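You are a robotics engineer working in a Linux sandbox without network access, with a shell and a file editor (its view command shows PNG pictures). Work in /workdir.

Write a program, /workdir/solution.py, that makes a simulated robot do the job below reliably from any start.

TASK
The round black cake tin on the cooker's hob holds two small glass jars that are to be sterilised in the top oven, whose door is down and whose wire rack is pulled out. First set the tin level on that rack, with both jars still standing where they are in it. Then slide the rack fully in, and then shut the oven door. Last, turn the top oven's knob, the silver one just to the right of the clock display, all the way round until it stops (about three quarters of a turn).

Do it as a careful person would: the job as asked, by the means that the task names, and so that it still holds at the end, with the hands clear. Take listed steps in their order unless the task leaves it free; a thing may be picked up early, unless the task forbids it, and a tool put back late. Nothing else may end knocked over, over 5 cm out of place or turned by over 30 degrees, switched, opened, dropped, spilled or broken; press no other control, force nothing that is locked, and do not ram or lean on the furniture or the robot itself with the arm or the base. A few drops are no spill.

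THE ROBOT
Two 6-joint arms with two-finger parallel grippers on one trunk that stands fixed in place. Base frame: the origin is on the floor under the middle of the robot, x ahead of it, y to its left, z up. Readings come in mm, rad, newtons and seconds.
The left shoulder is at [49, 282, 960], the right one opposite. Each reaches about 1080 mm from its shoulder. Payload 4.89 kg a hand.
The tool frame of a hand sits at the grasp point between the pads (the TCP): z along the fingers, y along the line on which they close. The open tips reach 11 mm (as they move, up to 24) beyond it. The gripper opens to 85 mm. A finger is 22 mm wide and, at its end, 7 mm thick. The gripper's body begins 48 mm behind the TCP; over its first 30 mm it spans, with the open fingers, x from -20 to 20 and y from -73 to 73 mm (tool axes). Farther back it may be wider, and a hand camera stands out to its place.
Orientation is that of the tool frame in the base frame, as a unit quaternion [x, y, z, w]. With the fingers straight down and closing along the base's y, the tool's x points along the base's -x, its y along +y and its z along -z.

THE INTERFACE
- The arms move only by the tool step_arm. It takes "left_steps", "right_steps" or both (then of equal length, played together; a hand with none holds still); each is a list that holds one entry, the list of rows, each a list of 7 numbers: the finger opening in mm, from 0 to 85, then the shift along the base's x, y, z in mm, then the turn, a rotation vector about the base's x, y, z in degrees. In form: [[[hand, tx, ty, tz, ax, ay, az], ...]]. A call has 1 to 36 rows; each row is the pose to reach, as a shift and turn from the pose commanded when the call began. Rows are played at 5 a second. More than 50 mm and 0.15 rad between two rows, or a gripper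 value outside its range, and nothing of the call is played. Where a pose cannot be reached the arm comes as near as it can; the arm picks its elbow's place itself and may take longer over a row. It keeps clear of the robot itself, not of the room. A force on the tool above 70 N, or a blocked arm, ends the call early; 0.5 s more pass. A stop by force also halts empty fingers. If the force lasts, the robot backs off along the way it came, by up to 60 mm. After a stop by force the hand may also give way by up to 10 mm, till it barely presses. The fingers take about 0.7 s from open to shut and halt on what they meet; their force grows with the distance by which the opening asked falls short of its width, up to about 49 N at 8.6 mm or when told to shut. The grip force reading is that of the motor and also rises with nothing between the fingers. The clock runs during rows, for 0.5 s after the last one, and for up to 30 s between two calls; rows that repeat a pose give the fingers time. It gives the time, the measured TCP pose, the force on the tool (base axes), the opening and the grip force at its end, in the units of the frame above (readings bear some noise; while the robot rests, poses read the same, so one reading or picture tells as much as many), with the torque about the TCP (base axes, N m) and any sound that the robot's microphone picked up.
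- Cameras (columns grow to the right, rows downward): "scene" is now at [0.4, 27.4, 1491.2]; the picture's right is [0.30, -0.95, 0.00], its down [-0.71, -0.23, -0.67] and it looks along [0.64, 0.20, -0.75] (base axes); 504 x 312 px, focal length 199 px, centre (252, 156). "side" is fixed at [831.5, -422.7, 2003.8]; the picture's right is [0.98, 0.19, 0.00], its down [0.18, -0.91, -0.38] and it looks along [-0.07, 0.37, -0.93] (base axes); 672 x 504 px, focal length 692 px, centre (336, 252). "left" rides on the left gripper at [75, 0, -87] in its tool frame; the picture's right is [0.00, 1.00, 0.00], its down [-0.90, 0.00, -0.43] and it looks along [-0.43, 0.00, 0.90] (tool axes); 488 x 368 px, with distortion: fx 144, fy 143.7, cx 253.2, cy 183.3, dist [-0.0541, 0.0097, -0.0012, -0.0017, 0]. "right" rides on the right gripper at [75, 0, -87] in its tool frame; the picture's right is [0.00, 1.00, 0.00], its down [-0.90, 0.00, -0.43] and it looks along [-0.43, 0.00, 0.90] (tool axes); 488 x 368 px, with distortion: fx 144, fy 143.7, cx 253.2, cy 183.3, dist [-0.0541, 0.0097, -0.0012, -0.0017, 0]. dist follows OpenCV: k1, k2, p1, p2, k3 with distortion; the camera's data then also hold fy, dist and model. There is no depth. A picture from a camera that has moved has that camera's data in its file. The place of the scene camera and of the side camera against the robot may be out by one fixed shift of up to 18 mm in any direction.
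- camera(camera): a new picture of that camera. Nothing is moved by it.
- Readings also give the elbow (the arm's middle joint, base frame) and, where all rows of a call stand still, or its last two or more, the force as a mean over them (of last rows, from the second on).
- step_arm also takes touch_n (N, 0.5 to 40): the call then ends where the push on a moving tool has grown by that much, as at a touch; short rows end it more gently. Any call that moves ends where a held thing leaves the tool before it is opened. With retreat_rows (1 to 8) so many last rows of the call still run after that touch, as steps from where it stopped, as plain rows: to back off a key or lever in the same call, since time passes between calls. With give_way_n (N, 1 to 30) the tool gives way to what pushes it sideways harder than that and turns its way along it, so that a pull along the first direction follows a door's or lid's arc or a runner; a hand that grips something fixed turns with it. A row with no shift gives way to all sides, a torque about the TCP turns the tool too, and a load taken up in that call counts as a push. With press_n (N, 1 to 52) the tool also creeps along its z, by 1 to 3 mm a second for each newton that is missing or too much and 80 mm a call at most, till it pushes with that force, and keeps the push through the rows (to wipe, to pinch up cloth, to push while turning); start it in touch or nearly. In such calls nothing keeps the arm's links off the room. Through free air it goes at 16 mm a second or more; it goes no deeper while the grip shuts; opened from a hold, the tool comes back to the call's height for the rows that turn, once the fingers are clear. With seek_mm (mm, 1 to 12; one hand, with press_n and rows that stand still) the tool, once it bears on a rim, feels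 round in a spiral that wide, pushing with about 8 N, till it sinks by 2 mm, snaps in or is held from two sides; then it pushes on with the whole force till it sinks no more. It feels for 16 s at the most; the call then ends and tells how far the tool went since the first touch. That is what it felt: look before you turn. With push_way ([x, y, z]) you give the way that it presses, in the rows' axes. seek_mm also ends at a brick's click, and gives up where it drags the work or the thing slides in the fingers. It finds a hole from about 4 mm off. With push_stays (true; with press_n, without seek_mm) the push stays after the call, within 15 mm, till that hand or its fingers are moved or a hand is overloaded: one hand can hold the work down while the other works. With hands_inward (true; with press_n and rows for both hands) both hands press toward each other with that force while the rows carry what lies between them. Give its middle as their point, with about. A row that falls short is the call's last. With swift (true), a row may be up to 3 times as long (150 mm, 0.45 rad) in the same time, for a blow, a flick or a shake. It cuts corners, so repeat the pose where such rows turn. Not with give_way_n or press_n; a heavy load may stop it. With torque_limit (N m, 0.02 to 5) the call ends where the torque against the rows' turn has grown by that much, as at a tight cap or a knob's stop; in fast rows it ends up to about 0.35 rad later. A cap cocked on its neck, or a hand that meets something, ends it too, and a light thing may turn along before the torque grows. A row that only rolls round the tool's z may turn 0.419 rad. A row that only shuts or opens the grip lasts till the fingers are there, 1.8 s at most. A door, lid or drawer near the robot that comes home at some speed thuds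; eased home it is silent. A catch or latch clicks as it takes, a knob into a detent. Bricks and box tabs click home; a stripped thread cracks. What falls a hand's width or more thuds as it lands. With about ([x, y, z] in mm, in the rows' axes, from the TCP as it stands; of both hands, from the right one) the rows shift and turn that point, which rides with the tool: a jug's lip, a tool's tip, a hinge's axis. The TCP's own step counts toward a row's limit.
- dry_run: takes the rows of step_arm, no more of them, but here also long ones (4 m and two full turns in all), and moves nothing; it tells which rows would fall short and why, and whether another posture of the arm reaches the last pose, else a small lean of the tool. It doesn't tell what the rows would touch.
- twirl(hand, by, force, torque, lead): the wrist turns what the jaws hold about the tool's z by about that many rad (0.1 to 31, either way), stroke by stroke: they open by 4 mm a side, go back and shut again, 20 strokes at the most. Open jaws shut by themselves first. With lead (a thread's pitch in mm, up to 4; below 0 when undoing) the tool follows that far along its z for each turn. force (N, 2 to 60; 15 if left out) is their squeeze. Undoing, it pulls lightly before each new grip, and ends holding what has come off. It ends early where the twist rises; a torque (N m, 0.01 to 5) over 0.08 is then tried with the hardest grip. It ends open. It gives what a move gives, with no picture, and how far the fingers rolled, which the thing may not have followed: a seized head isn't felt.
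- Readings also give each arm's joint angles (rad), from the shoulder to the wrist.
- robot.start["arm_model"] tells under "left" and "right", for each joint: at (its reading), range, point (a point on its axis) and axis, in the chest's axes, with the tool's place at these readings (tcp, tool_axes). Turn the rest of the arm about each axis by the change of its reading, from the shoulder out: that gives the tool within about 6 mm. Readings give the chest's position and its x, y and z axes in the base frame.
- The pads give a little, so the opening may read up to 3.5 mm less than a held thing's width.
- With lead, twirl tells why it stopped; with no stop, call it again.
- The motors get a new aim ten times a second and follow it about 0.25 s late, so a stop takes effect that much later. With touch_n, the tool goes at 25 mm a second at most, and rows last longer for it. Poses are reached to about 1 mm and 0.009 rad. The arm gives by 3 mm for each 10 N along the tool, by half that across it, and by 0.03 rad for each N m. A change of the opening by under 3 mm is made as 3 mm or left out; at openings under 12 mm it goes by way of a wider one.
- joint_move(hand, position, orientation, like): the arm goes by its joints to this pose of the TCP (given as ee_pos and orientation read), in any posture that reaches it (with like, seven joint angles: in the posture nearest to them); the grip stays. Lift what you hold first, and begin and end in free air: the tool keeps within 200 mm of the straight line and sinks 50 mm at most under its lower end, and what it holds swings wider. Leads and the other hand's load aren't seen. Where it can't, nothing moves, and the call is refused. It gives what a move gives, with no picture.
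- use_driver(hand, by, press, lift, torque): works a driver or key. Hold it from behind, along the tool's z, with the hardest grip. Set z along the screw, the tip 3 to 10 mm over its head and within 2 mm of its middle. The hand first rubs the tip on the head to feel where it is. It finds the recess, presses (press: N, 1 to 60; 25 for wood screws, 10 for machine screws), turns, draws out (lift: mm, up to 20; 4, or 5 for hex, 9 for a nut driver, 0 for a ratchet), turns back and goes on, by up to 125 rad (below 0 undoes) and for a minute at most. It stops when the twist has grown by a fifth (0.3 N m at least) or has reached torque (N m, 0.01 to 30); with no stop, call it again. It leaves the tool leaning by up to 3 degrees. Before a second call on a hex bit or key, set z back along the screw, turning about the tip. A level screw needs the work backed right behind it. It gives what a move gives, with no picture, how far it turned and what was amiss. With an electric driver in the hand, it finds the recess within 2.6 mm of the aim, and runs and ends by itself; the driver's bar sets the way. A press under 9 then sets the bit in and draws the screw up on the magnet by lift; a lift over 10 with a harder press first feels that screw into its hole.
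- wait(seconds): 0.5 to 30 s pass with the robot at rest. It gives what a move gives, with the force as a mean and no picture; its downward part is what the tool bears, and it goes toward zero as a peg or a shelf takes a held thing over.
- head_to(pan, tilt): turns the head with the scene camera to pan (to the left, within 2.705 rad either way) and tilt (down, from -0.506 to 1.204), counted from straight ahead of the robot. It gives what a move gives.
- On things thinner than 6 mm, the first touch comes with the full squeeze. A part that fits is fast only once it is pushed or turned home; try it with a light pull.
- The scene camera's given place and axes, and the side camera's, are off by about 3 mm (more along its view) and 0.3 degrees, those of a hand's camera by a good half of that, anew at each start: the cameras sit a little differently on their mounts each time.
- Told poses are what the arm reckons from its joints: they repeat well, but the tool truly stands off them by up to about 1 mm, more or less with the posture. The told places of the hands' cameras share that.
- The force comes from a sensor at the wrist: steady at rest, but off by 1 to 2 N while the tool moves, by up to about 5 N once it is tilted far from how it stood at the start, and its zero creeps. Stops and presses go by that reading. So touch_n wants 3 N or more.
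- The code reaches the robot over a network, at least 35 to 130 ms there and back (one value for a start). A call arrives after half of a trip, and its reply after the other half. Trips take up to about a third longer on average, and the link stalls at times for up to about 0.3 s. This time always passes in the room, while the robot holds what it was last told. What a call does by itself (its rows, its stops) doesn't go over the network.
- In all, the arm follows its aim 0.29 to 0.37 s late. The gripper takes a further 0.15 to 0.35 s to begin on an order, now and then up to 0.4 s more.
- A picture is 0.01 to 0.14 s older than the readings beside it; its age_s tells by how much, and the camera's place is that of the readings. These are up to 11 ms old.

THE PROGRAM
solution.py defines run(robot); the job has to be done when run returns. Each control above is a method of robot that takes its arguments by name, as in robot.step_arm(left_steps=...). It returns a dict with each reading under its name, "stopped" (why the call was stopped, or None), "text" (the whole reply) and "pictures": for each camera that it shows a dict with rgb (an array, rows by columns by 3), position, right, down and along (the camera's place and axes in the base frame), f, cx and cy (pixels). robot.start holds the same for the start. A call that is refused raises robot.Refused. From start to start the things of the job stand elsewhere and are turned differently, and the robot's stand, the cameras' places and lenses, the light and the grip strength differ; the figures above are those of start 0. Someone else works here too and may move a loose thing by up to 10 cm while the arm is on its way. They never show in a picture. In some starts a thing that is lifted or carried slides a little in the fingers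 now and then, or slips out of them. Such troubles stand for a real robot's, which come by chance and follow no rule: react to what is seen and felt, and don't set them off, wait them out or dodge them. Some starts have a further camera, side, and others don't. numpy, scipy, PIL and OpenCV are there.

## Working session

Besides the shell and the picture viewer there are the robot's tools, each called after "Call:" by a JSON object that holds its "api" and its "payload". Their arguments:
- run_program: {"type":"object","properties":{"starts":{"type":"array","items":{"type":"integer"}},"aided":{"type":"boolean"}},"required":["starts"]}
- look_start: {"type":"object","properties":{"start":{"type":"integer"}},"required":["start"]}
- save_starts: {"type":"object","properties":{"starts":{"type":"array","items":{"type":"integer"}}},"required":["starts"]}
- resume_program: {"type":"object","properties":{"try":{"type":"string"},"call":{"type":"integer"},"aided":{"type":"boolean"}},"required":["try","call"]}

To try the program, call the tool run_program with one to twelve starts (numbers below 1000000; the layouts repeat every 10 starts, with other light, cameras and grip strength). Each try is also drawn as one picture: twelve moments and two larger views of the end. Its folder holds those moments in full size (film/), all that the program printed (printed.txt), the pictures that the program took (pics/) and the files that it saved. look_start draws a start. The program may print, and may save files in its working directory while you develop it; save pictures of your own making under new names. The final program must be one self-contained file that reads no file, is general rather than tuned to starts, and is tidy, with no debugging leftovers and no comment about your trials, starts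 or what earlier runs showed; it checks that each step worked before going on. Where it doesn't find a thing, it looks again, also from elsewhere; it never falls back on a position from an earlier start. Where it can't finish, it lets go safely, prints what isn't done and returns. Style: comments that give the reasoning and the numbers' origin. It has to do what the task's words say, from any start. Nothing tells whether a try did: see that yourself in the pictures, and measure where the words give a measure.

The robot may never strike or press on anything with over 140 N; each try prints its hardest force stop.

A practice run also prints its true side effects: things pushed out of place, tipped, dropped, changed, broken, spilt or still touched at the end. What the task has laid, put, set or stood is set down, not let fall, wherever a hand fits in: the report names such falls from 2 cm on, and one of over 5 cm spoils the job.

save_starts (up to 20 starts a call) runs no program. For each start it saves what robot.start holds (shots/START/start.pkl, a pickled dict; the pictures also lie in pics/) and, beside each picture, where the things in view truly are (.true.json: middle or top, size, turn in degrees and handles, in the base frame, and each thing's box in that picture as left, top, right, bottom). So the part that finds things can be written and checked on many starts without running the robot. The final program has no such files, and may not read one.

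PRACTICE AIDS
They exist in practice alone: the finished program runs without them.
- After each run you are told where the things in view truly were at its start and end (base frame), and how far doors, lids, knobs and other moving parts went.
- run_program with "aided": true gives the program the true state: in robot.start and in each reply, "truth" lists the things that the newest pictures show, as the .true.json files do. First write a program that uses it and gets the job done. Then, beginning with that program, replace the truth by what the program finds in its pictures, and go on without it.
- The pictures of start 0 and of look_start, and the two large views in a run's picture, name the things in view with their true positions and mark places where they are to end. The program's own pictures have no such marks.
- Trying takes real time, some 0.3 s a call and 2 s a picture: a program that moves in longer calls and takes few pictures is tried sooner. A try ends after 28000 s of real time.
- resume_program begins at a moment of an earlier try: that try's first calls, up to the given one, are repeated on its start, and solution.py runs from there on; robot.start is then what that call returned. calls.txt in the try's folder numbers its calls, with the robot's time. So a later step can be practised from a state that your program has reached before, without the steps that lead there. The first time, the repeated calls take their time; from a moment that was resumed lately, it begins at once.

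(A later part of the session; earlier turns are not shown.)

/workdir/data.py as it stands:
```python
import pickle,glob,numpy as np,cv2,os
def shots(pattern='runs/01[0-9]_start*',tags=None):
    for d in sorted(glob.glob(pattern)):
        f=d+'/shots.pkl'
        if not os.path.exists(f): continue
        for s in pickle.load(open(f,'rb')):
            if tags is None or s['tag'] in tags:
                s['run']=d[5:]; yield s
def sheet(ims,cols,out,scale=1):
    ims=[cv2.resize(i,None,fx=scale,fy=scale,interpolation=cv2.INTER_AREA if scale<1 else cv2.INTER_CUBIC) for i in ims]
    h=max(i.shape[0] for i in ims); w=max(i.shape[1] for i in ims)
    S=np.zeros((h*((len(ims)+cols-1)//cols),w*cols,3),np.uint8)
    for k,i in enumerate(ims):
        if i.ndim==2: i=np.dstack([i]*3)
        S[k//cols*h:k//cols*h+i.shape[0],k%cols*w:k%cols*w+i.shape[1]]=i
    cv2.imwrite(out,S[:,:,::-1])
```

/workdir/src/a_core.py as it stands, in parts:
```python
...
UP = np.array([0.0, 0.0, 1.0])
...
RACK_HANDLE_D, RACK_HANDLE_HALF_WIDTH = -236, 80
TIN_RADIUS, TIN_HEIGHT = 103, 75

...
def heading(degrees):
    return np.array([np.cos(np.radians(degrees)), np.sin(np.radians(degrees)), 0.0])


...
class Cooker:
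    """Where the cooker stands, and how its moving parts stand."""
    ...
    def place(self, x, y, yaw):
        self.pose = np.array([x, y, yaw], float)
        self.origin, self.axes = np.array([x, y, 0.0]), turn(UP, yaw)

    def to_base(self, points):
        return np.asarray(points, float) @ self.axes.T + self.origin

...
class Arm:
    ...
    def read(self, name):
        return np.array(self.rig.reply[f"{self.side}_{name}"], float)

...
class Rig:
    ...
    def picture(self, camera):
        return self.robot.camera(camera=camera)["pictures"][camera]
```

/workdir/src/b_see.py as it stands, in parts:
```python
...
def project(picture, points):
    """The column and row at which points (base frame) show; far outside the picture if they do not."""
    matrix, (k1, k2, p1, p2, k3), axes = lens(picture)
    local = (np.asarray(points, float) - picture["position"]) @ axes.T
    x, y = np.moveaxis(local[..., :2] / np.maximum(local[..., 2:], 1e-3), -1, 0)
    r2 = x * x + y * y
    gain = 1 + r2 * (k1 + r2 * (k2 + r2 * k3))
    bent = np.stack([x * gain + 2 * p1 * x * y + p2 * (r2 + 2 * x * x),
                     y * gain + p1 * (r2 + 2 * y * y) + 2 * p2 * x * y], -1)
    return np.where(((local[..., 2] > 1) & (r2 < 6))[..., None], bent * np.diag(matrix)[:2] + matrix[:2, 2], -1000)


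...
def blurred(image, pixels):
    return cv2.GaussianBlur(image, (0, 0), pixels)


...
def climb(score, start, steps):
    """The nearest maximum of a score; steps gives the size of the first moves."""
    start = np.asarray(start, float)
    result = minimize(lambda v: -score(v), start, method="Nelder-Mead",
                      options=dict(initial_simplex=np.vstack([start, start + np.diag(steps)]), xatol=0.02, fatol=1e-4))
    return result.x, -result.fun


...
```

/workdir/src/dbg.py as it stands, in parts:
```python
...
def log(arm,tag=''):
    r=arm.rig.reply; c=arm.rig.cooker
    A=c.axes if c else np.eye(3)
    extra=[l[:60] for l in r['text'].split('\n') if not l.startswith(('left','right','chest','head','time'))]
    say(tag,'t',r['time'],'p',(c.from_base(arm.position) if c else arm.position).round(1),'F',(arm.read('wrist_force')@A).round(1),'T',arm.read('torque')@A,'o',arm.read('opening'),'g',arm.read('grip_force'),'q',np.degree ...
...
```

View /workdir/v/m.png

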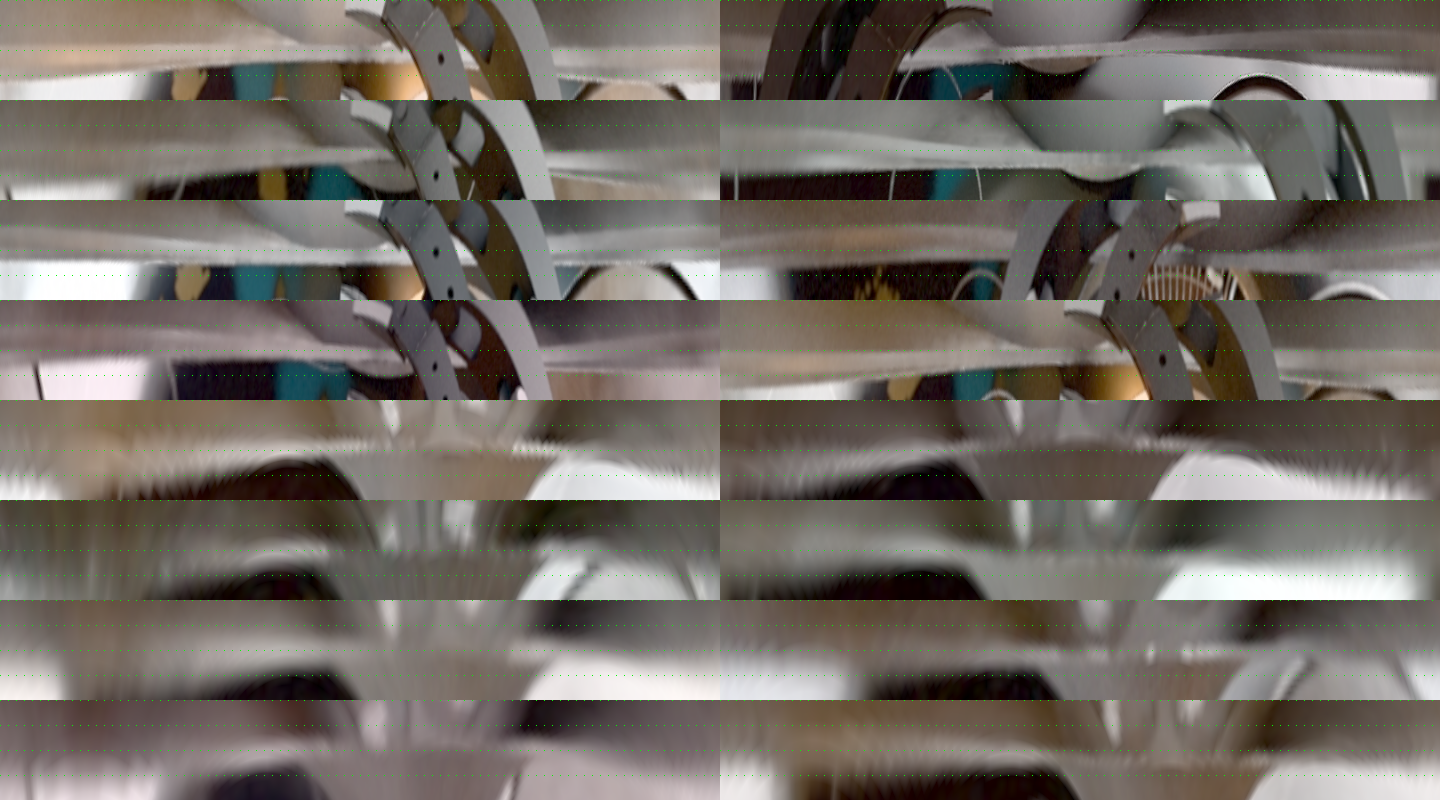

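```bash
cd /workdir; cat >> src/b_see.py <<'EOF'


def edge_field(picture, pixels):
    """How the edges run at each pixel, as a complex number of twice their angle and of size up to 1.

    Twice the angle, because the tin is lighter than the hob but darker than the window's glare on it.
    """
    shades = blurred(np.log(picture["rgb"].astype(np.float32) + 20), pixels)
    down, right = np.gradient(shades, axis=(0, 1))
    slope = (right + 1j * down) * pixels
    field = -(slope ** 2).mean(2) / ((np.abs(slope) ** 2).mean(2) + 0.05 ** 2)
    if "dist" in picture:
        # A hand's own fingers fill the bottom of its picture, in a wedge up to their tips.
        rows, columns = np.indices(field.shape)
        field[rows > np.maximum(188, 165 + 0.62 * np.abs(columns - picture["cx"]))] = np.nan
    return field


def along_edges(field, picture, rings):
    """For each closed ring of points (base frame): how well it follows edges, 0 for not at all, 1 at best."""
    pixels = project(picture, rings) @ (1, 1j)
    ways = np.roll(pixels, -1, -1) - np.roll(pixels, 1, -1)
    found = map_coordinates(field, [pixels.imag, pixels.real], order=1, cval=np.nan)
    agreement = (found * np.exp(-2j * np.angle(ways))).real
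    # A ring that mostly does not show must not win on a short arc.
    return np.nansum(agreement, -1) / np.maximum(np.isfinite(agreement).sum(-1), 0.45 * rings.shape[-2])


RIM = np.array([TIN_RADIUS * heading(a) + (TIN_HEIGHT - 2) * UP for a in range(0, 360, 4)])


def see_tin(picture, near, reach):
    """The middle of the tin's foot (base frame), within reach of near and at its height; or None."""
    offsets = np.arange(-reach, reach + 1, 5)
    feet = near + np.array(list(itertools.product(offsets, offsets, [0])))
    scores = along_edges(edge_field(picture, 1.8), picture, feet[:, None] + RIM)
    field = edge_field(picture, 1.0)
    found = []
    for _ in range(4):
        foot = feet[np.argmax(scores)]
        found.append(climb(lambda p: along_edges(field, picture, RIM + (*p, near[2])), foot[:2], (2, 2)))
        scores[np.linalg.norm(feet - foot, axis=1) < 25] = -1
    found.sort(key=lambda f: -f[1])
    return np.array([*found[0][0], near[2]]), found[0][1], [f[1] for f in found if np.linalg.norm(f[0]-found[0][0])>20][:1]
EOF
sed -i 's/^TIN_RADIUS, TIN_HEIGHT = 103, 75/TIN_RADIUS, TIN_HEIGHT = 104, 75/' src/a_core.py
cat > tv5.py <<'EOF'
from data import *
import time,sys
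exec(open('src/a_core.py').read()); exec(open('src/b_see.py').read())
np.set_printoptions(precision=2,suppress=True,linewidth=200)
def tin(s): return [t for t in s['truth'] if t['name']=='cake tin']
for tag in sys.argv[2:]:
  for s in shots(sys.argv[1],[tag]):
    if not tin(s): print('no truth'); continue
    c=Cooker(*s['cooker']); T=np.array(tin(s)[0]['centre'],float); z=911 if T[2]>800 else 610
    t=time.time(); near=c.to_base((250,0,z)) if z>800 else c.to_base((-50,0,z))
    r=see_tin(s['pic'],near,330 if z>800 else 200)
    print(tag,s['run'],((r[0]-T)@c.axes)[:2].round(1),round(r[1],2),np.array(r[2]),round(time.time()-t,1))
EOF
python tv5.py 'runs/01[02]*' head hob pregrasp placed rackpre
```

```text
head 010_start0 [11.7 10.6] 0.76 [0.46] 0.5
head 010_start2 [ 10.8 -23.9] 0.74 [0.42] 0.3
head 010_start3 [2.8 9.3] 0.44 [0.35] 0.4
head 010_start8 [  7.5 -15.1] 0.78 [0.33] 0.3
head 012_start10 [  3.6 -11.8] 0.77 [0.49] 0.3
head 012_start11 [  1.6 -12.2] 0.78 [0.4] 0.3
head 012_start12 [7.6 9.1] 0.79 [0.49] 0.4
head 012_start13 [17.2 -5. ] 0.55 [0.34] 0.3
head 012_start20 [5.1 4. ] 0.79 [0.4] 0.3
head 012_start4 [-2.7 -3.7] 0.8 [] 0.3
head 012_start5 [16.6 -1.5] 0.83 [] 0.3
head 012_start7 [29.2 -4.4] 0.82 [0.47] 0.3
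head 012_start8 [  3.3 -12.8] 0.8 [0.46] 0.3
head 012_start9 [16.9  1.3] 0.8 [0.42] 0.4
hob 010_start0 [-0.7  8.6] 0.8 [0.57] 0.4
hob 010_start2 [0.3 9.2] 0.76 [0.55] 0.3
hob 010_start3 [5.2 6.6] 0.81 [0.51] 0.3
hob 010_start8 [-0.8  8.1] 0.79 [0.56] 0.3
hob 012_start10 [3.1 2.5] 0.8 [0.59] 0.3
hob 012_start11 [7.  5.3] 0.87 [0.55] 0.4
hob 012_start12 [2.8 5.6] 0.8 [0.59] 0.3
hob 012_start13 [1.4 1.2] 0.85 [0.58] 0.3
hob 012_start20 [2.3 6.6] 0.76 [0.58] 0.4
hob 012_start4 [-1.1  5.6] 0.77 [0.58] 0.3
hob 012_start5 [5.9 0.4] 0.77 [0.58] 0.3
hob 012_start7 [-1.5  1.1] 0.77 [0.58] 0.3
hob 012_start8 [-0.3  7.3] 0.77 [0.57] 0.3
hob 012_start9 [0.1 7. ] 0.77 [0.56] 0.3
pregrasp 010_start0 [5.1 0.9] 0.65 [0.31] 0.3
pregrasp 010_start2 [ 2.7 -0.3] 0.82 [0.46] 0.3
pregrasp 010_start3 [ 1.3 -1. ] 0.83 [0.35] 0.3
pregrasp 010_start8 [6.3 3.3] 0.7 [0.48] 0.3
pregrasp 012_start10 [ 4.4 -0.2] 0.62 [0.37] 0.3
pregrasp 012_start11 [2.  1.7] 0.83 [0.32] 0.3
pregrasp 012_start12 [6.2 3.3] 0.78 [0.4] 0.3
pregrasp 012_start13 [1.7 3.8] 0.71 [0.37] 0.3
pregrasp 012_start20 [-0.9  1.4] 0.86 [0.41] 0.3
pregrasp 012_start4 [ 0.4 -3.8] 0.81 [0.46] 0.3
pregrasp 012_start5 [-1.4 -1.3] 0.83 [0.6] 0.4
pregrasp 012_start7 [5.3 4.3] 0.64 [0.4] 0.3
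pregrasp 012_start8 [-8.   5.6] 0.64 [0.45] 0.3
pregrasp 012_start9 [-1.3  1.7] 0.74 [0.43] 0.3
placed 010_start0 [ 6.  -4.5] 0.75 [0.43] 0.1
placed 010_start2 [ 3.9 -3.8] 0.8 [0.39] 0.1
placed 010_start3 [ 3.4 -1. ] 0.82 [0.3] 0.1
placed 012_start10 [ 7.7 -3.9] 0.73 [0.38] 0.2
placed 012_start11 [2.1 0.9] 0.81 [0.31] 0.1
placed 012_start13 [0.1 4.3] 0.83 [0.34] 0.2
placed 012_start20 [-1.3  0.7] 0.91 [0.4] 0.2
placed 012_start4 [ 1.4 -3.3] 0.87 [0.4] 0.2
placed 012_start5 [ 1.4 -2.4] 0.91 [0.44] 0.1
placed 012_start7 [ 9.1 -7. ] 0.68 [0.35] 0.1
placed 012_start8 [ 3.9 -8.5] 0.78 [0.39] 0.2
placed 012_start9 [-1.2 -0. ] 0.88 [0.47] 0.1
rackpre 010_start0 [112.6 -24.4] 0.55 [0.48] 0.2
rackpre 010_start2 [99.1  0.1] 0.54 [0.5] 0.2
rackpre 010_start3 [18.5 -2.2] 0.68 [0.42] 0.1
rackpre 012_start10 [-4.2 -1.5] 0.82 [] 0.2
rackpre 012_start11 [-4.7 -1.9] 0.81 [0.48] 0.2
rackpre 012_start13 [-0.2  3. ] 0.71 [0.57] 0.1
rackpre 012_start20 [-6.4 -0. ] 0.73 [0.51] 0.1
rackpre 012_start4 [2.7 0.9] 0.72 [0.58] 0.2
rackpre 012_start5 [10.5 -0.9] 0.79 [0.52] 0.2
rackpre 012_start7 [-5.7  4. ] 0.82 [0.66] 0.1
rackpre 012_start8 [ 99.9 -13.7] 0.54 [0.53] 0.2
rackpre 012_start9 [172.3 -58.9] 0.51 [0.51] 0.2
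```

```bash
cd /workdir; cat > tv6.py <<'EOF'
from data import *
import time,sys
exec(open('src/a_core.py').read()); exec(open('src/b_see.py').read())
np.set_printoptions(precision=1,suppress=True,linewidth=200)
def tin(s): return [t for t in s['truth'] if t['name']=='cake tin']
S=list(shots('runs/01[02]*',['pregrasp','placed']))
for R in (103,104.5,106):
  rim=np.array([R * heading(a) + 73 * UP for a in range(0, 360, 4)])
  E=[]
  for s in S:
    c=Cooker(*s['cooker']); T=np.array(tin(s)[0]['centre'],float); T[2]=911 if T[2]>800 else 610
    r=see_tin(s['pic'],T,20); f=edge_field(s['pic'],1.0)
    p,sc=climb(lambda p: along_edges(f,s['pic'],rim+p),r[0],(2,2,3))
    y=s['pic']['right']; y=y*np.sign((s['pic']['position']-T)@y)
    E.append([*((p-T)@c.axes),(p-T)@y,(r[0]-T)@y,sc*100,r[1]*100])
  E=np.array(E); print(R,'mean',E.mean(0),'sd',E.std(0))
  if R==104.5: print(E.T)
EOF
python tv6.py
```

```text
103 mean [-0.   1.1  2.8  0.5 -2.3 81.7 76.9] sd [2.9 3.5 2.3 3.2 3.9 9.7 8.9]
104.5 mean [ 1.7  0.3  0.8 -1.  -2.3 81.  76.9] sd [3.2 3.5 1.9 3.  3.9 8.9 8.9]
[[  2.6   0.4  -1.9   2.3   1.4   3.2   6.7   3.1   5.3   4.8   3.1   5.5   2.6   0.8  -1.4  -1.2  -1.2   1.7  -1.2  -0.2   6.4  -0.1  -6.8   7.6   0.5   0.4]
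 [  2.3   1.6   0.7  -0.2  -2.5  -2.2  -0.2  -0.3  -3.7  11.    2.5   2.7   4.2   4.5   1.4   0.5  -3.1  -3.   -1.4  -1.5  -7.6   1.1   3.9  -3.2  -0.2  -0.4]
 [  1.3   5.2   2.4   2.3   1.    1.    0.    1.    1.5   0.3   0.4   0.2  -1.   -0.7  -0.1  -0.5   1.   -0.3  -0.4   1.5   0.2   6.7  -2.3   1.4  -2.1  -0.2]
 [  0.7   0.9   1.2  -0.7   0.7  -0.8  -6.4  -1.8  -5.9   4.4  -0.5  -0.5  -4.8  -3.7   1.9   1.    2.6   0.1  -0.5  -1.4  -9.8   0.7   0.3  -2.7  -0.3  -0.5]
 [ -1.8  -6.9  -1.6  -5.4  -0.2  -1.7  -6.7  -3.1  -8.2   3.8  -1.   -0.2  -3.9  -3.1   1.6   1.3   1.6   0.4  -0.4  -2.8 -11.1 -11.2   0.9  -2.8   2.1   0.6]
 [ 73.9  91.2  89.6  89.6  88.1  84.4  71.4  71.1  78.7  65.9  80.2  78.9  71.7  83.   86.3  91.4  87.3  87.5  83.3  93.2  60.   89.6  65.5  80.9  76.2  87.9]
 [ 64.6  75.3  81.8  79.8  83.4  82.3  70.4  62.1  72.9  64.5  79.2  78.   71.   82.9  86.   91.2  81.1  87.2  83.3  90.7  59.8  69.1  64.5  77.1  73.6  87.7]]
106 mean [ 2.2 -0.9 -0.7 -1.9 -2.3 82.8 76.9] sd [3.5 3.3 1.8 3.  3.9 8.7 8.9]
```

```bash
cd /workdir; cat > tv7.py <<'EOF'
from data import *
exec(open('src/a_core.py').read()); exec(open('src/b_see.py').read())
def tin(s): return [t for t in s['truth'] if t['name']=='cake tin']
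ims=[]
for run,tag in (('012_start10','pregrasp'),('012_start7','placed'),('012_start8','pregrasp'),('012_start11','placed')):
    s=next(shots('runs/'+run,[tag])); T=np.array(tin(s)[0]['centre'],float); T[2]=911 if T[2]>800 else 610
    r=see_tin(s['pic'],T,20)
    im=(255*(s['pic']['rgb']/255)**.6).astype(np.uint8); im=cv2.resize(im,None,fx=3,fy=3,interpolation=cv2.INTER_CUBIC)
    for P,col in ((T,(0,255,0)),(r[0],(255,0,0))):
        uv=(project(s['pic'],RIM+P)+.5)*3
        for u,v in uv: cv2.circle(im,(int(u),int(v)),1,col,-1)
    m=uv.mean(0).astype(int); ims.append(im[max(m[1]-330,0):m[1]+300,max(m[0]-360,0):m[0]+360])
sheet(ims,2,'v/m.png')
EOF
python tv7.py
```

```text
(no output)
```

View /workdir/v/m.png

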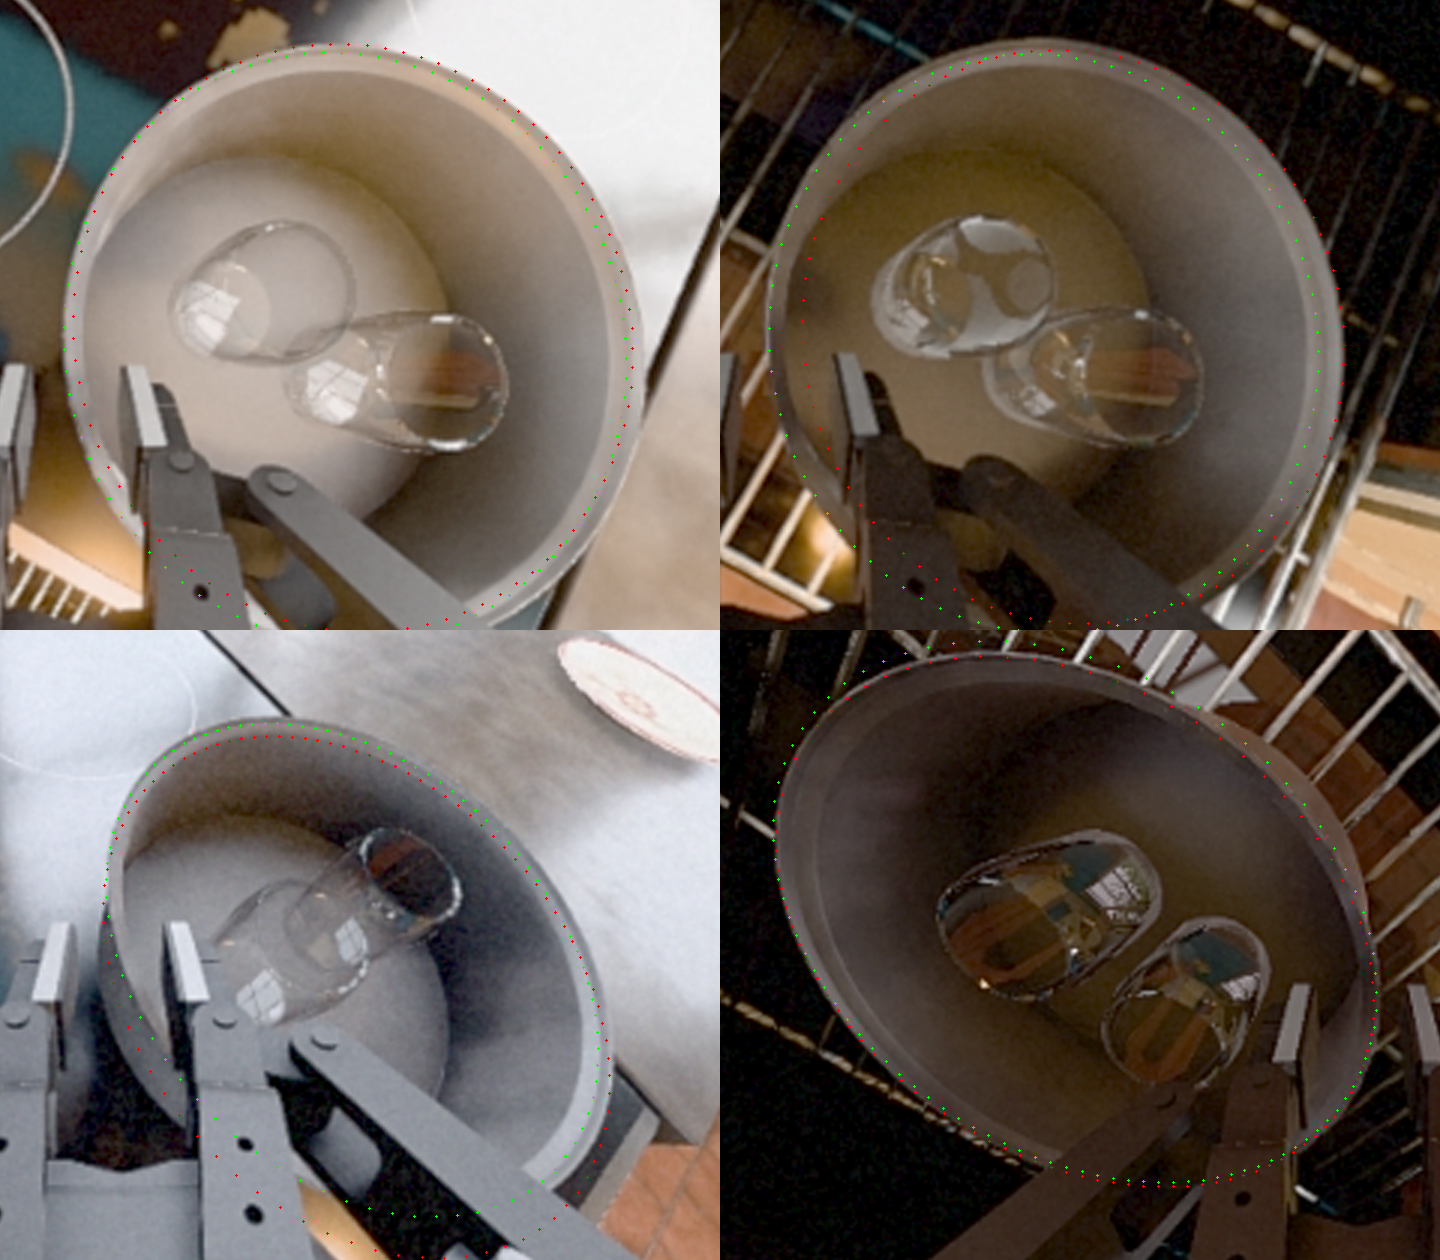

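```bash
cd /workdir; cat > tv6.py <<'EOF'
from data import *
import time,sys
exec(open('src/a_core.py').read()); exec(open('src/b_see.py').read())
np.set_printoptions(precision=1,suppress=True,linewidth=220)
def tin(s): return [t for t in s['truth'] if t['name']=='cake tin']
S=list(shots('runs/01[02]*',['pregrasp','placed']))
ring=lambda R,h:np.array([R * heading(a) + h * UP for a in range(0, 360, 4)])
G=np.array(list(itertools.product(*[np.arange(-8,8.1,1.0)]*3)))
rim=ring(104.5,73); fits=[]
for s in S:
    T=np.array(tin(s)[0]['centre'],float); T[2]=911 if T[2]>800 else 610
    f=edge_field(s['pic'],1.0); sc=along_edges(f,s['pic'],rim+(T+G)[:,None])
    p,v=climb(lambda p: along_edges(f,s['pic'],rim+p),T+G[np.argmax(sc)],(1,1,1)); fits.append((p,f,T,v))
print(np.array([[*((p-T)@Cooker(*s['cooker']).axes),v*100] for (p,f,T,v),s in zip(fits,S)]).T)
Rs=np.arange(93,108,1.); Hs=np.arange(78,58,-1.5)
M=np.mean([[[along_edges(f,s['pic'],ring(R,h)+p) for R in Rs] for h in Hs] for (p,f,T,v),s in zip(fits,S)],0)
print('   ',Rs.astype(int)); 
for h,m in zip(Hs,M): print(h,(m*100).astype(int))
Rs=np.arange(90,104,1.); Hs=np.arange(8,-4,-2)
M=np.mean([[[along_edges(f,s['pic'],ring(R,h)+p) for R in Rs] for h in Hs] for (p,f,T,v),s in zip(fits,S)],0)
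print('   ',Rs.astype(int)); 
for h,m in zip(Hs,M): print(h,(m*100).astype(int))
EOF
python tv6.py
```

```text
[[-0.8  0.4 -1.9  2.8  1.4  3.3 -0.9  0.3 -0.3  1.8  3.1 -2.8 -3.9 -0.9 -1.4 -1.2 -1.2  1.7 -3.8 -0.2 -0.7 -0.1 -0.2  1.1  0.5  0.4]
 [ 1.9  1.6  0.7 -0.3 -2.5 -2.2  0.6 -0.7 -0.4  3.   2.5  0.4 -1.2  0.3  1.4  0.5 -3.1 -3.  -2.  -1.5  1.5  1.1 -8.7 -0.3 -0.2 -0.4]
 [ 4.2  5.2  2.4  2.5  1.   0.9  4.2  3.6  4.6  1.3  0.4  5.2  2.7  1.8 -0.  -0.5  1.  -0.3  0.8  1.5  7.3  6.7 -9.9  3.8 -2.1 -0.1]
 [84.9 91.2 89.6 89.6 88.1 84.4 75.4 82.3 91.3 85.4 80.2 82.6 87.3 89.5 86.3 91.4 87.3 87.5 84.5 93.2 85.7 89.6 83.6 93.2 76.2 87.9]]
    [ 93  94  95  96  97  98  99 100 101 102 103 104 105 106 107]
78.0 [38 41 46 54 59 61 60 56 49 42 37 33 28 21 12]
76.5 [31 35 38 41 46 55 61 65 66 64 57 47 37 27 16]
75.0 [29 29 31 35 38 40 46 56 65 72 76 74 59 40 24]
73.5 [31 30 30 30 31 33 37 40 46 60 76 85 81 68 46]
72.0 [39 36 34 33 30 26 28 32 36 42 55 74 83 80 69]
70.5 [42 46 45 41 36 30 25 22 25 35 46 54 63 71 74]
69.0 [30 39 49 54 52 42 31 22 19 25 37 48 52 55 57]
67.5 [19 25 34 47 57 59 50 33 22 23 31 39 44 47 48]
66.0 [15 18 23 31 42 53 57 52 39 31 32 35 38 39 40]
64.5 [14 15 19 24 30 37 44 49 49 47 45 42 38 37 36]
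63.0 [14 15 17 21 25 29 31 34 39 46 52 54 50 44 38]
61.5 [14 15 18 20 23 24 25 26 29 35 43 51 55 54 49]
60.0 [15 16 18 21 23 23 22 22 25 29 34 40 46 51 52]
58.5 [16 17 18 22 23 22 21 20 22 25 29 32 36 41 45]
    [ 90  91  92  93  94  95  96  97  98  99 100 101 102 103]
8 [17 18 18 19 19 21 23 25 28 30 30 29 27 24]
6 [15 16 18 20 23 24 24 23 24 26 29 29 27 25]
4 [14 14 15 18 22 27 29 27 25 24 24 26 25 24]
2 [16 14 14 15 18 24 29 32 31 28 24 22 21 21]
0 [18 17 15 14 16 20 25 30 33 33 30 25 20 17]
-2 [20 18 17 16 17 18 22 26 31 33 33 30 24 19]
```

```bash
cd /workdir; python - <<'EOF'
s=open('src/b_see.py').read()
a=s.index('RIM = np.array')
s=s[:a]+'''# The outer edge of the tin's rolled rim, and the edge where the roll meets the wall inside.
RIM, INNER_RIM = (np.array([radius * heading(a) + height * UP for a in range(0, 360, 4)])
                  for radius, height in ((TIN_RADIUS, TIN_HEIGHT), (97.5, TIN_HEIGHT - 5.5)))


def tin_fit(field, picture, feet, leans=np.eye(3)):
    """How well tins with these feet (base frame), leaning by these rotations, fit the picture's edges."""
    outer, inner = (along_edges(field, picture, np.asarray(feet)[..., None, :] + ring @ np.swapaxes(leans, -1, -2))
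                    for ring in (RIM, INNER_RIM))
    return (2 * outer + inner) / 3


def grid(*ranges):
    return np.stack(np.meshgrid(*ranges), -1).reshape(-1, len(ranges))


def see_tin(picture, near, reach):
    """The middle of the tin's foot (base frame), within reach of near and at its height; or None."""
    offsets = np.arange(-reach, reach + 1, 5)
    feet = near + grid(offsets, offsets, [0])
    scores = along_edges(edge_field(picture, 1.8), picture, feet[:, None] + RIM)
    field = edge_field(picture, 1.0)
    found = []
    for _ in range(3):
        foot = feet[np.argmax(scores)]
        scores[np.linalg.norm(feet - foot, axis=1) < 25] = -1
        # The height is left a little free, for the camera sits some mm off its told place.
        close = foot + grid(*[np.arange(-12, 13, 2)] * 2, np.arange(-6, 7, 2))

        def fit(p):
            return tin_fit(field, picture, p) - 0.0005 * (p[..., 2] - near[2]) ** 2

        found.append(climb(fit, close[np.argmax(fit(close))], (1, 1, 1)))
    found.sort(key=lambda f: -f[1])
    return found[0][0], found[0][1], [f[1] for f in found if np.linalg.norm(f[0]-found[0][0])>20][:1]


def see_tin_in_hand(picture, foot, pivot):
    """The held tin's foot and lean. It would stand level at foot, but can sink and swing about the pivot."""
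    def pose(v):
        leans = Rotation.from_rotvec(np.radians(v[..., :3]) * (1, 1, 0)).as_matrix()
        return pivot + leans @ (foot - pivot) - v[..., 2:] * UP, leans

    def fit(v):
        return tin_fit(field, picture, *pose(v))

    field = edge_field(picture, 1.5)
    swings = np.arange(-12, 12.1, 1.2)
    guesses = grid(swings, swings, np.arange(-6, 40, 2))
    best, score = climb(fit, guesses[np.argmax(fit(guesses))], (0.5, 0.5, 1))
    return pose(best), best, score
'''
open('src/b_see.py','w').write(s)
EOF
sed -i 's/^TIN_RADIUS, TIN_HEIGHT = 104, 75/TIN_RADIUS, TIN_HEIGHT = 104.5, 75/' src/a_core.py
cat > tv5.py <<'EOF'
from data import *
import time,sys
exec(open('src/a_core.py').read()); exec(open('src/b_see.py').read())
np.set_printoptions(precision=1,suppress=True,linewidth=200)
def tin(s): return [t for t in s['truth'] if t['name']=='cake tin']
for tag in sys.argv[2:]:
  E=[]
  for s in shots(sys.argv[1],[tag]):
    if not tin(s): print('no truth'); continue
    c=Cooker(*s['cooker']); T=np.array(tin(s)[0]['centre'],float); z=T[2]=911 if T[2]>800 else 610
    t=time.time(); near=c.to_base((250,0,z)) if z>800 else c.to_base((-50,0,z))
    r=see_tin(s['pic'],near,330 if z>800 else 200)
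    E.append([*((r[0]-T)@c.axes),r[1]*100,(r[2]+[0])[0]*100])
  print(tag,round(time.time()-t,1)); print(np.array(E).T)
EOF
python tv5.py 'runs/01[02]*' head hob pregrasp placed
cat > tv8.py <<'EOF'
from data import *
import time,sys
exec(open('src/a_core.py').read()); exec(open('src/b_see.py').read())
np.set_printoptions(precision=1,suppress=True,linewidth=200)
def tin(s): return [t for t in s['truth'] if t['name']=='cake tin']
for run in sorted(glob.glob('runs/01[02]*')):
  S=list(shots(run,['pregrasp','lifted','carry'])); side=S[0]['cam']
  P=lambda s:np.array(s['reply'][side+'_ee_pos']); A=lambda s:Rotation.from_quat(s['reply'][side+'_orientation']).as_matrix()
  T=np.array(tin(S[0])[0]['centre'],float); T[2]=911
  g=P(S[0])+60*A(S[0])[:,2]; rel=(T-g)@A(S[0]); o=run[5:]
  for s in S[1:]:
    t=time.time(); foot=P(s)+A(s)@rel
    (f,L),v,sc=see_tin_in_hand(s['pic'],foot,P(s)); tt=tin(s)[0]
    o+=f" | {np.hypot(*v[:2]):.1f}/{tt['tilt']} dz{v[2]:.0f} e{(f+L[:,2]*37.5-tt['centre']).round().astype(int)} {sc:.2f}"
  print(o,round(time.time()-t,1))
EOF
python tv8.py
```

```text
head 0.4
[[ 11.1  10.7   3.7   7.1   3.4   2.5  10.9  15.1   4.4  -2.4  16.4  27.9   3.1  16.7]
 [ 10.6 -24.1  10.2 -15.5 -11.9 -12.8   6.6  -9.7   4.   -4.7  -2.1  -4.7 -13.3   1.5]
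 [ -0.9  -1.7   1.2  -1.8  -1.   -2.3  -2.7  -0.3  -1.3  -2.4  -0.7   0.1  -0.7  -1. ]
 [ 76.3  74.   42.5  78.2  76.6  78.5  78.9  52.7  79.8  80.4  82.8  80.6  80.   79.4]
 [ 43.3  41.3  32.1   0.   46.7   0.   46.3  31.2   0.    0.    0.   44.   42.9  40.1]]
hob 0.4
[[-3.8 -3.   7.9 -0.6  2.6  4.   1.5  3.2  3.8 -1.1  7.2 -3.7 -1.  -4.3]
 [ 8.3  9.4  1.8  7.7 -2.3 -0.2  5.5 -1.3 -0.7  6.  -0.8 -1.3  7.5  8.4]
 [-0.4  0.8 -2.9 -2.2 -0.8  0.1 -0.9 -3.6 -1.7 -2.5 -2.7 -0.5 -1.8  0.9]
 [75.7 72.5 77.4 75.8 77.4 83.2 76.3 81.6 71.7 73.2 76.3 76.2 73.4 73.2]
 [56.9 54.1 50.  50.7 59.5 56.9 58.5 57.7 57.9 57.3 49.1 56.5 56.8 51.1]]
pregrasp 0.5
[[-0.3 -1.6  1.2 -0.8  0.6  1.4 -1.9 -3.2 -0.4 -1.2 -3.2 -0.1 -0.4  0.5]
 [ 1.5  0.  -2.2  0.2 -0.9  3.  -0.3 -0.7  0.7 -3.1 -2.1  1.   0.1 -0.3]
 [ 2.   0.3 -1.   2.2  1.7 -0.7  2.8  0.4 -2.4 -1.  -1.4  4.9  2.3 -4.2]
 [78.9 83.7 81.2 74.3 76.  79.7 76.1 80.3 81.8 83.8 79.2 79.  74.2 72. ]
 [29.9 40.1 33.3 31.3 31.  32.  40.9 28.  36.4 30.8 62.9 32.9 41.9 36.3]]
placed 0.2
[[-0.2  0.5  3.1 -0.3  2.4 -1.3 -0.6  1.3 -2.2 -0.1  0.6 -1.2]
 [ 1.4  0.  -2.3 -0.3  1.1  0.3  0.3 -2.9 -1.9  1.1 -0.2  0. ]
 [ 2.7 -0.  -1.   2.8 -2.2 -0.1 -2.3 -2.2 -1.1  5.   2.  -2.3]
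 [82.4 76.1 71.4 80.9 68.2 75.9 83.7 77.7 83.9 81.1 84.1 80.3]
 [30.9 36.2 30.7 34.2 29.9 29.5 41.4 28.6 37.9 23.  42.  37.4]]
010_start0 | 5.0/6 dz20 e[ 4  2 -2] 0.81 | 6.3/6 dz17 e[ 4  3 -1] 0.74 | 4.1/3 dz17 e[4 2 1] 0.81 | 6.4/2 dz3 e[1 0 7] 0.77 0.3
010_start2 | 10.8/7 dz-3 e[-4 -7  7] 0.83 | 11.6/8 dz-0 e[-7 -5  6] 0.78 | 7.6/3 dz0 e[-6 -5  6] 0.76 | 5.7/3 dz-0 e[-7 -4  6] 0.82 0.4
010_start3 | 2.5/1 dz36 e[ -3   5 -32] 0.27 | 11.5/1 dz16 e[ -5   6 -21] 0.23 | 10.8/0 dz18 e[ -4   6 -22] 0.28 | 12.1/2 dz13 e[ -5   5 -18] 0.31 0.3
010_start8 | 1.8/1 dz0 e[4 0 0] 0.73 0.4
012_start10 | 1.7/2 dz9 e[ 4  3 -5] 0.67 | 1.2/2 dz8 e[ 4  2 -4] 0.67 | 1.9/2 dz10 e[ 4  3 -4] 0.70 | 0.5/2 dz6 e[ 4  2 -1] 0.69 0.3
012_start11 | 10.6/1 dz17 e[ -3  -6 -23] 0.38 | 10.7/1 dz17 e[ -4  -6 -22] 0.38 | 14.1/3 dz24 e[ -3  -7 -24] 0.32 | 13.8/3 dz22 e[ -4  -7 -23] 0.34 0.3
012_start12 | 4.2/4 dz-2 e[2 1 3] 0.80 0.4
012_start13 | 7.6/1 dz27 e[ -2   5 -13] 0.36 | 10.0/3 dz14 e[ -5   7 -20] 0.29 | 8.2/3 dz31 e[ -2   6 -13] 0.34 | 7.3/5 dz5 e[-2  5  0] 0.33 0.3
012_start20 | 1.5/2 dz13 e[ 3  2 -8] 0.75 | 1.7/2 dz7 e[ 2  3 -6] 0.71 | 0.3/2 dz10 e[ 3  3 -7] 0.72 | 0.6/2 dz10 e[ 3  2 -6] 0.74 0.3
012_start4 | 0.7/2 dz8 e[ 6  1 -6] 0.67 | 4.5/2 dz2 e[5 1 0] 0.60 | 6.3/1 dz-4 e[5 2 3] 0.64 | 1.3/2 dz6 e[ 6  1 -5] 0.69 0.4
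012_start5 | 2.4/4 dz9 e[ 4  2 -6] 0.83 | 3.3/4 dz7 e[ 4  2 -4] 0.82 | 2.8/4 dz10 e[ 4  3 -6] 0.85 | 6.2/6 dz14 e[ 5  4 -7] 0.81 0.4
012_start7 | 3.3/2 dz-2 e[3 2 5] 0.67 | 0.4/2 dz4 e[3 3 1] 0.64 | 1.6/1 dz2 e[3 3 3] 0.63 | 2.1/2 dz-3 e[2 3 4] 0.65 0.4
012_start8 | 2.8/4 dz3 e[ 3 -1  1] 0.80 | 2.2/4 dz4 e[3 0 0] 0.85 | 3.3/4 dz1 e[3 0 1] 0.91 | 3.6/4 dz-0 e[3 1 2] 0.88 0.4
012_start9 | 0.3/2 dz12 e[ 3  3 -9] 0.75 | 0.9/2 dz12 e[ 4  3 -7] 0.70 | 1.2/2 dz16 e[  4   4 -10] 0.69 | 1.6/2 dz9 e[ 3  4 -6] 0.77 0.4
```

```bash
cd /workdir; python -c "
from data import *
R=['012_start10','012_start4','010_start3']
ims=[]
for t in ('rackpre','rackin','doorshut','knobA','knobC','shut'):
  for r in R:
    ims+=[([s['pic']['rgb'] for s in shots('runs/'+r,[t])]+[np.zeros((368,488,3),np.uint8)])[0]]
sheet(ims[:9],3,'v/m.png'); sheet(ims[9:],3,'v/m2.png')
"; grep -E '^(in|grip|turn|door|home|open|lift|down) ' runs/012_start10/log.txt | cut -c1-200
```

```text
in t 26.2 p [ 94.    0.7 960. ] F [0.  1.1 0.5] T [-0.13  0.01 -0.12] o 25.9 g 0.0 q [16, 55, 39, 96, 120, -89] 
grip t 27.9 p [ 94.5   0.4 959.1] F [0.5 2.8 0.4] T [-0.51 -0.03  0.07] o 8.0 g 37.4 q [16, 55, 40, 97, 120, -89] 
lift t 30.8 p [ 92.9   0.6 993.8] F [ 0.4  1.1 -6.1] T [ 0.42  0.25 -0.11] o 7.7 g 37.8 q [16, 55, 35, 92, 120, -89] 
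down t 46.8 p [-99.7 155.4 659.1] F [-0.1  2.1 -3.2] T [-0.06  0.08 -0.17] o 7.7 g 38.0 q [24, 53, 98, 149, 120, -79] ['stopped in row 12 (left hand): the force on the tool changed']
open t 48.3 p [-100.   155.7  659. ] F [0.4 1.9 0.9] T [-0.25  0.06 -0.16] o 25.9 g 0.2 q [24, 53, 97, 147, 120, -80] 
in t 66.3 p [-242.     0.5  615.7] F [0.8 1.1 0.1] T [-0.08  0.01 -0.2 ] o 20.0 g 0.0 q [14, 66, 108, 210, 70, 65] 
grip t 68.0 p [-241.6    0.5  616.1] F [3.3 1.1 1.6] T [-0.13 -0.05 -0.1 ] o 5.6 g 36.8 q [14, 66, 108, 210, 70, 65] 
home t 80.3 p [ 18.3   0.4 615.9] F [-0.2  2.2  3.6] T [-0.24 -0.03 -0.01] o 5.6 g 36.6 q [24, 81, 56, 175, 76, 73] ['heard: thud', 'stopped in row 12 (right hand): the force on the tool change']
open t 82.6 p [ 18.3   0.4 615.9] F [ 0.3  1.1 -0.2] T [-0.09 -0.06 -0.21] o 20.0 g 0.1 q [24, 81, 56, 175, 76, 73] 
door right False 32.26558607295905 [0, 0, 25]
in t 96.8 p [-244.9   -0.4  526.6] F [ 0.8  1.8 -0.5] T [-0.04 -0.13 -0.39] o 0.0 g 30.7 q [9, 94, 91, 245, 58, -17] 
door t 104.9 p [-56.6   0.2 786.4] F [-9.2  1.7  1.9] T [-0.04 -0.17 -0.36] o 0.0 g 30.0 q [20, 61, 85, 199, 70, -15] 
home t 108.7 p [-36.6  -0.  778.5] F [ 0.6  1.1 -0.2] T [-0.04 -0.11 -0.26] o 0.0 g 30.9 q [21, 63, 81, 196, 70, -15] ['heard: click', 'stopped in row 16 (right hand): the force on the tool change']
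in t 123.8 p [ -35.4 -175.2  841.6] F [ 0.9  2.1 -0.5] T [ 0.11 -0.24 -0.48] o 49.6 g 0.1 q [6, 61, 65, 38, -51, -175] 
grip t 126.0 p [ -35.4 -174.9  841.7] F [ 1.   5.1 -0.3] T [ 0.14 -0.27 -1.02] o 29.6 g 37.8 q [6, 61, 65, 38, -51, -175] 
turn t 133.4 p [ -35.3 -174.7  841.8] F [3.8 3.3 0.4] T [-0.18  0.37 -0.54] o 29.6 g 38.0 q [6, 61, 63, 34, -50, 83] 
turn t 136.4 p [ -35.2 -175.1  841.7] F [1.2 2.1 1.7] T [ 0.38  0.07 -0.37] o 29.1 g 38.0 q [6, 61, 64, 35, -50, 109] ['stopped in row 12 (right hand): the torque grew by the amoun']
open t 138.0 p [ -35.2 -175.1  841.8] F [ 1.3  1.9 -0.1] T [ 0.11 -0.18 -0.46] o 49.9 g 0.1 q [6, 61, 64, 35, -50, 108] 
```

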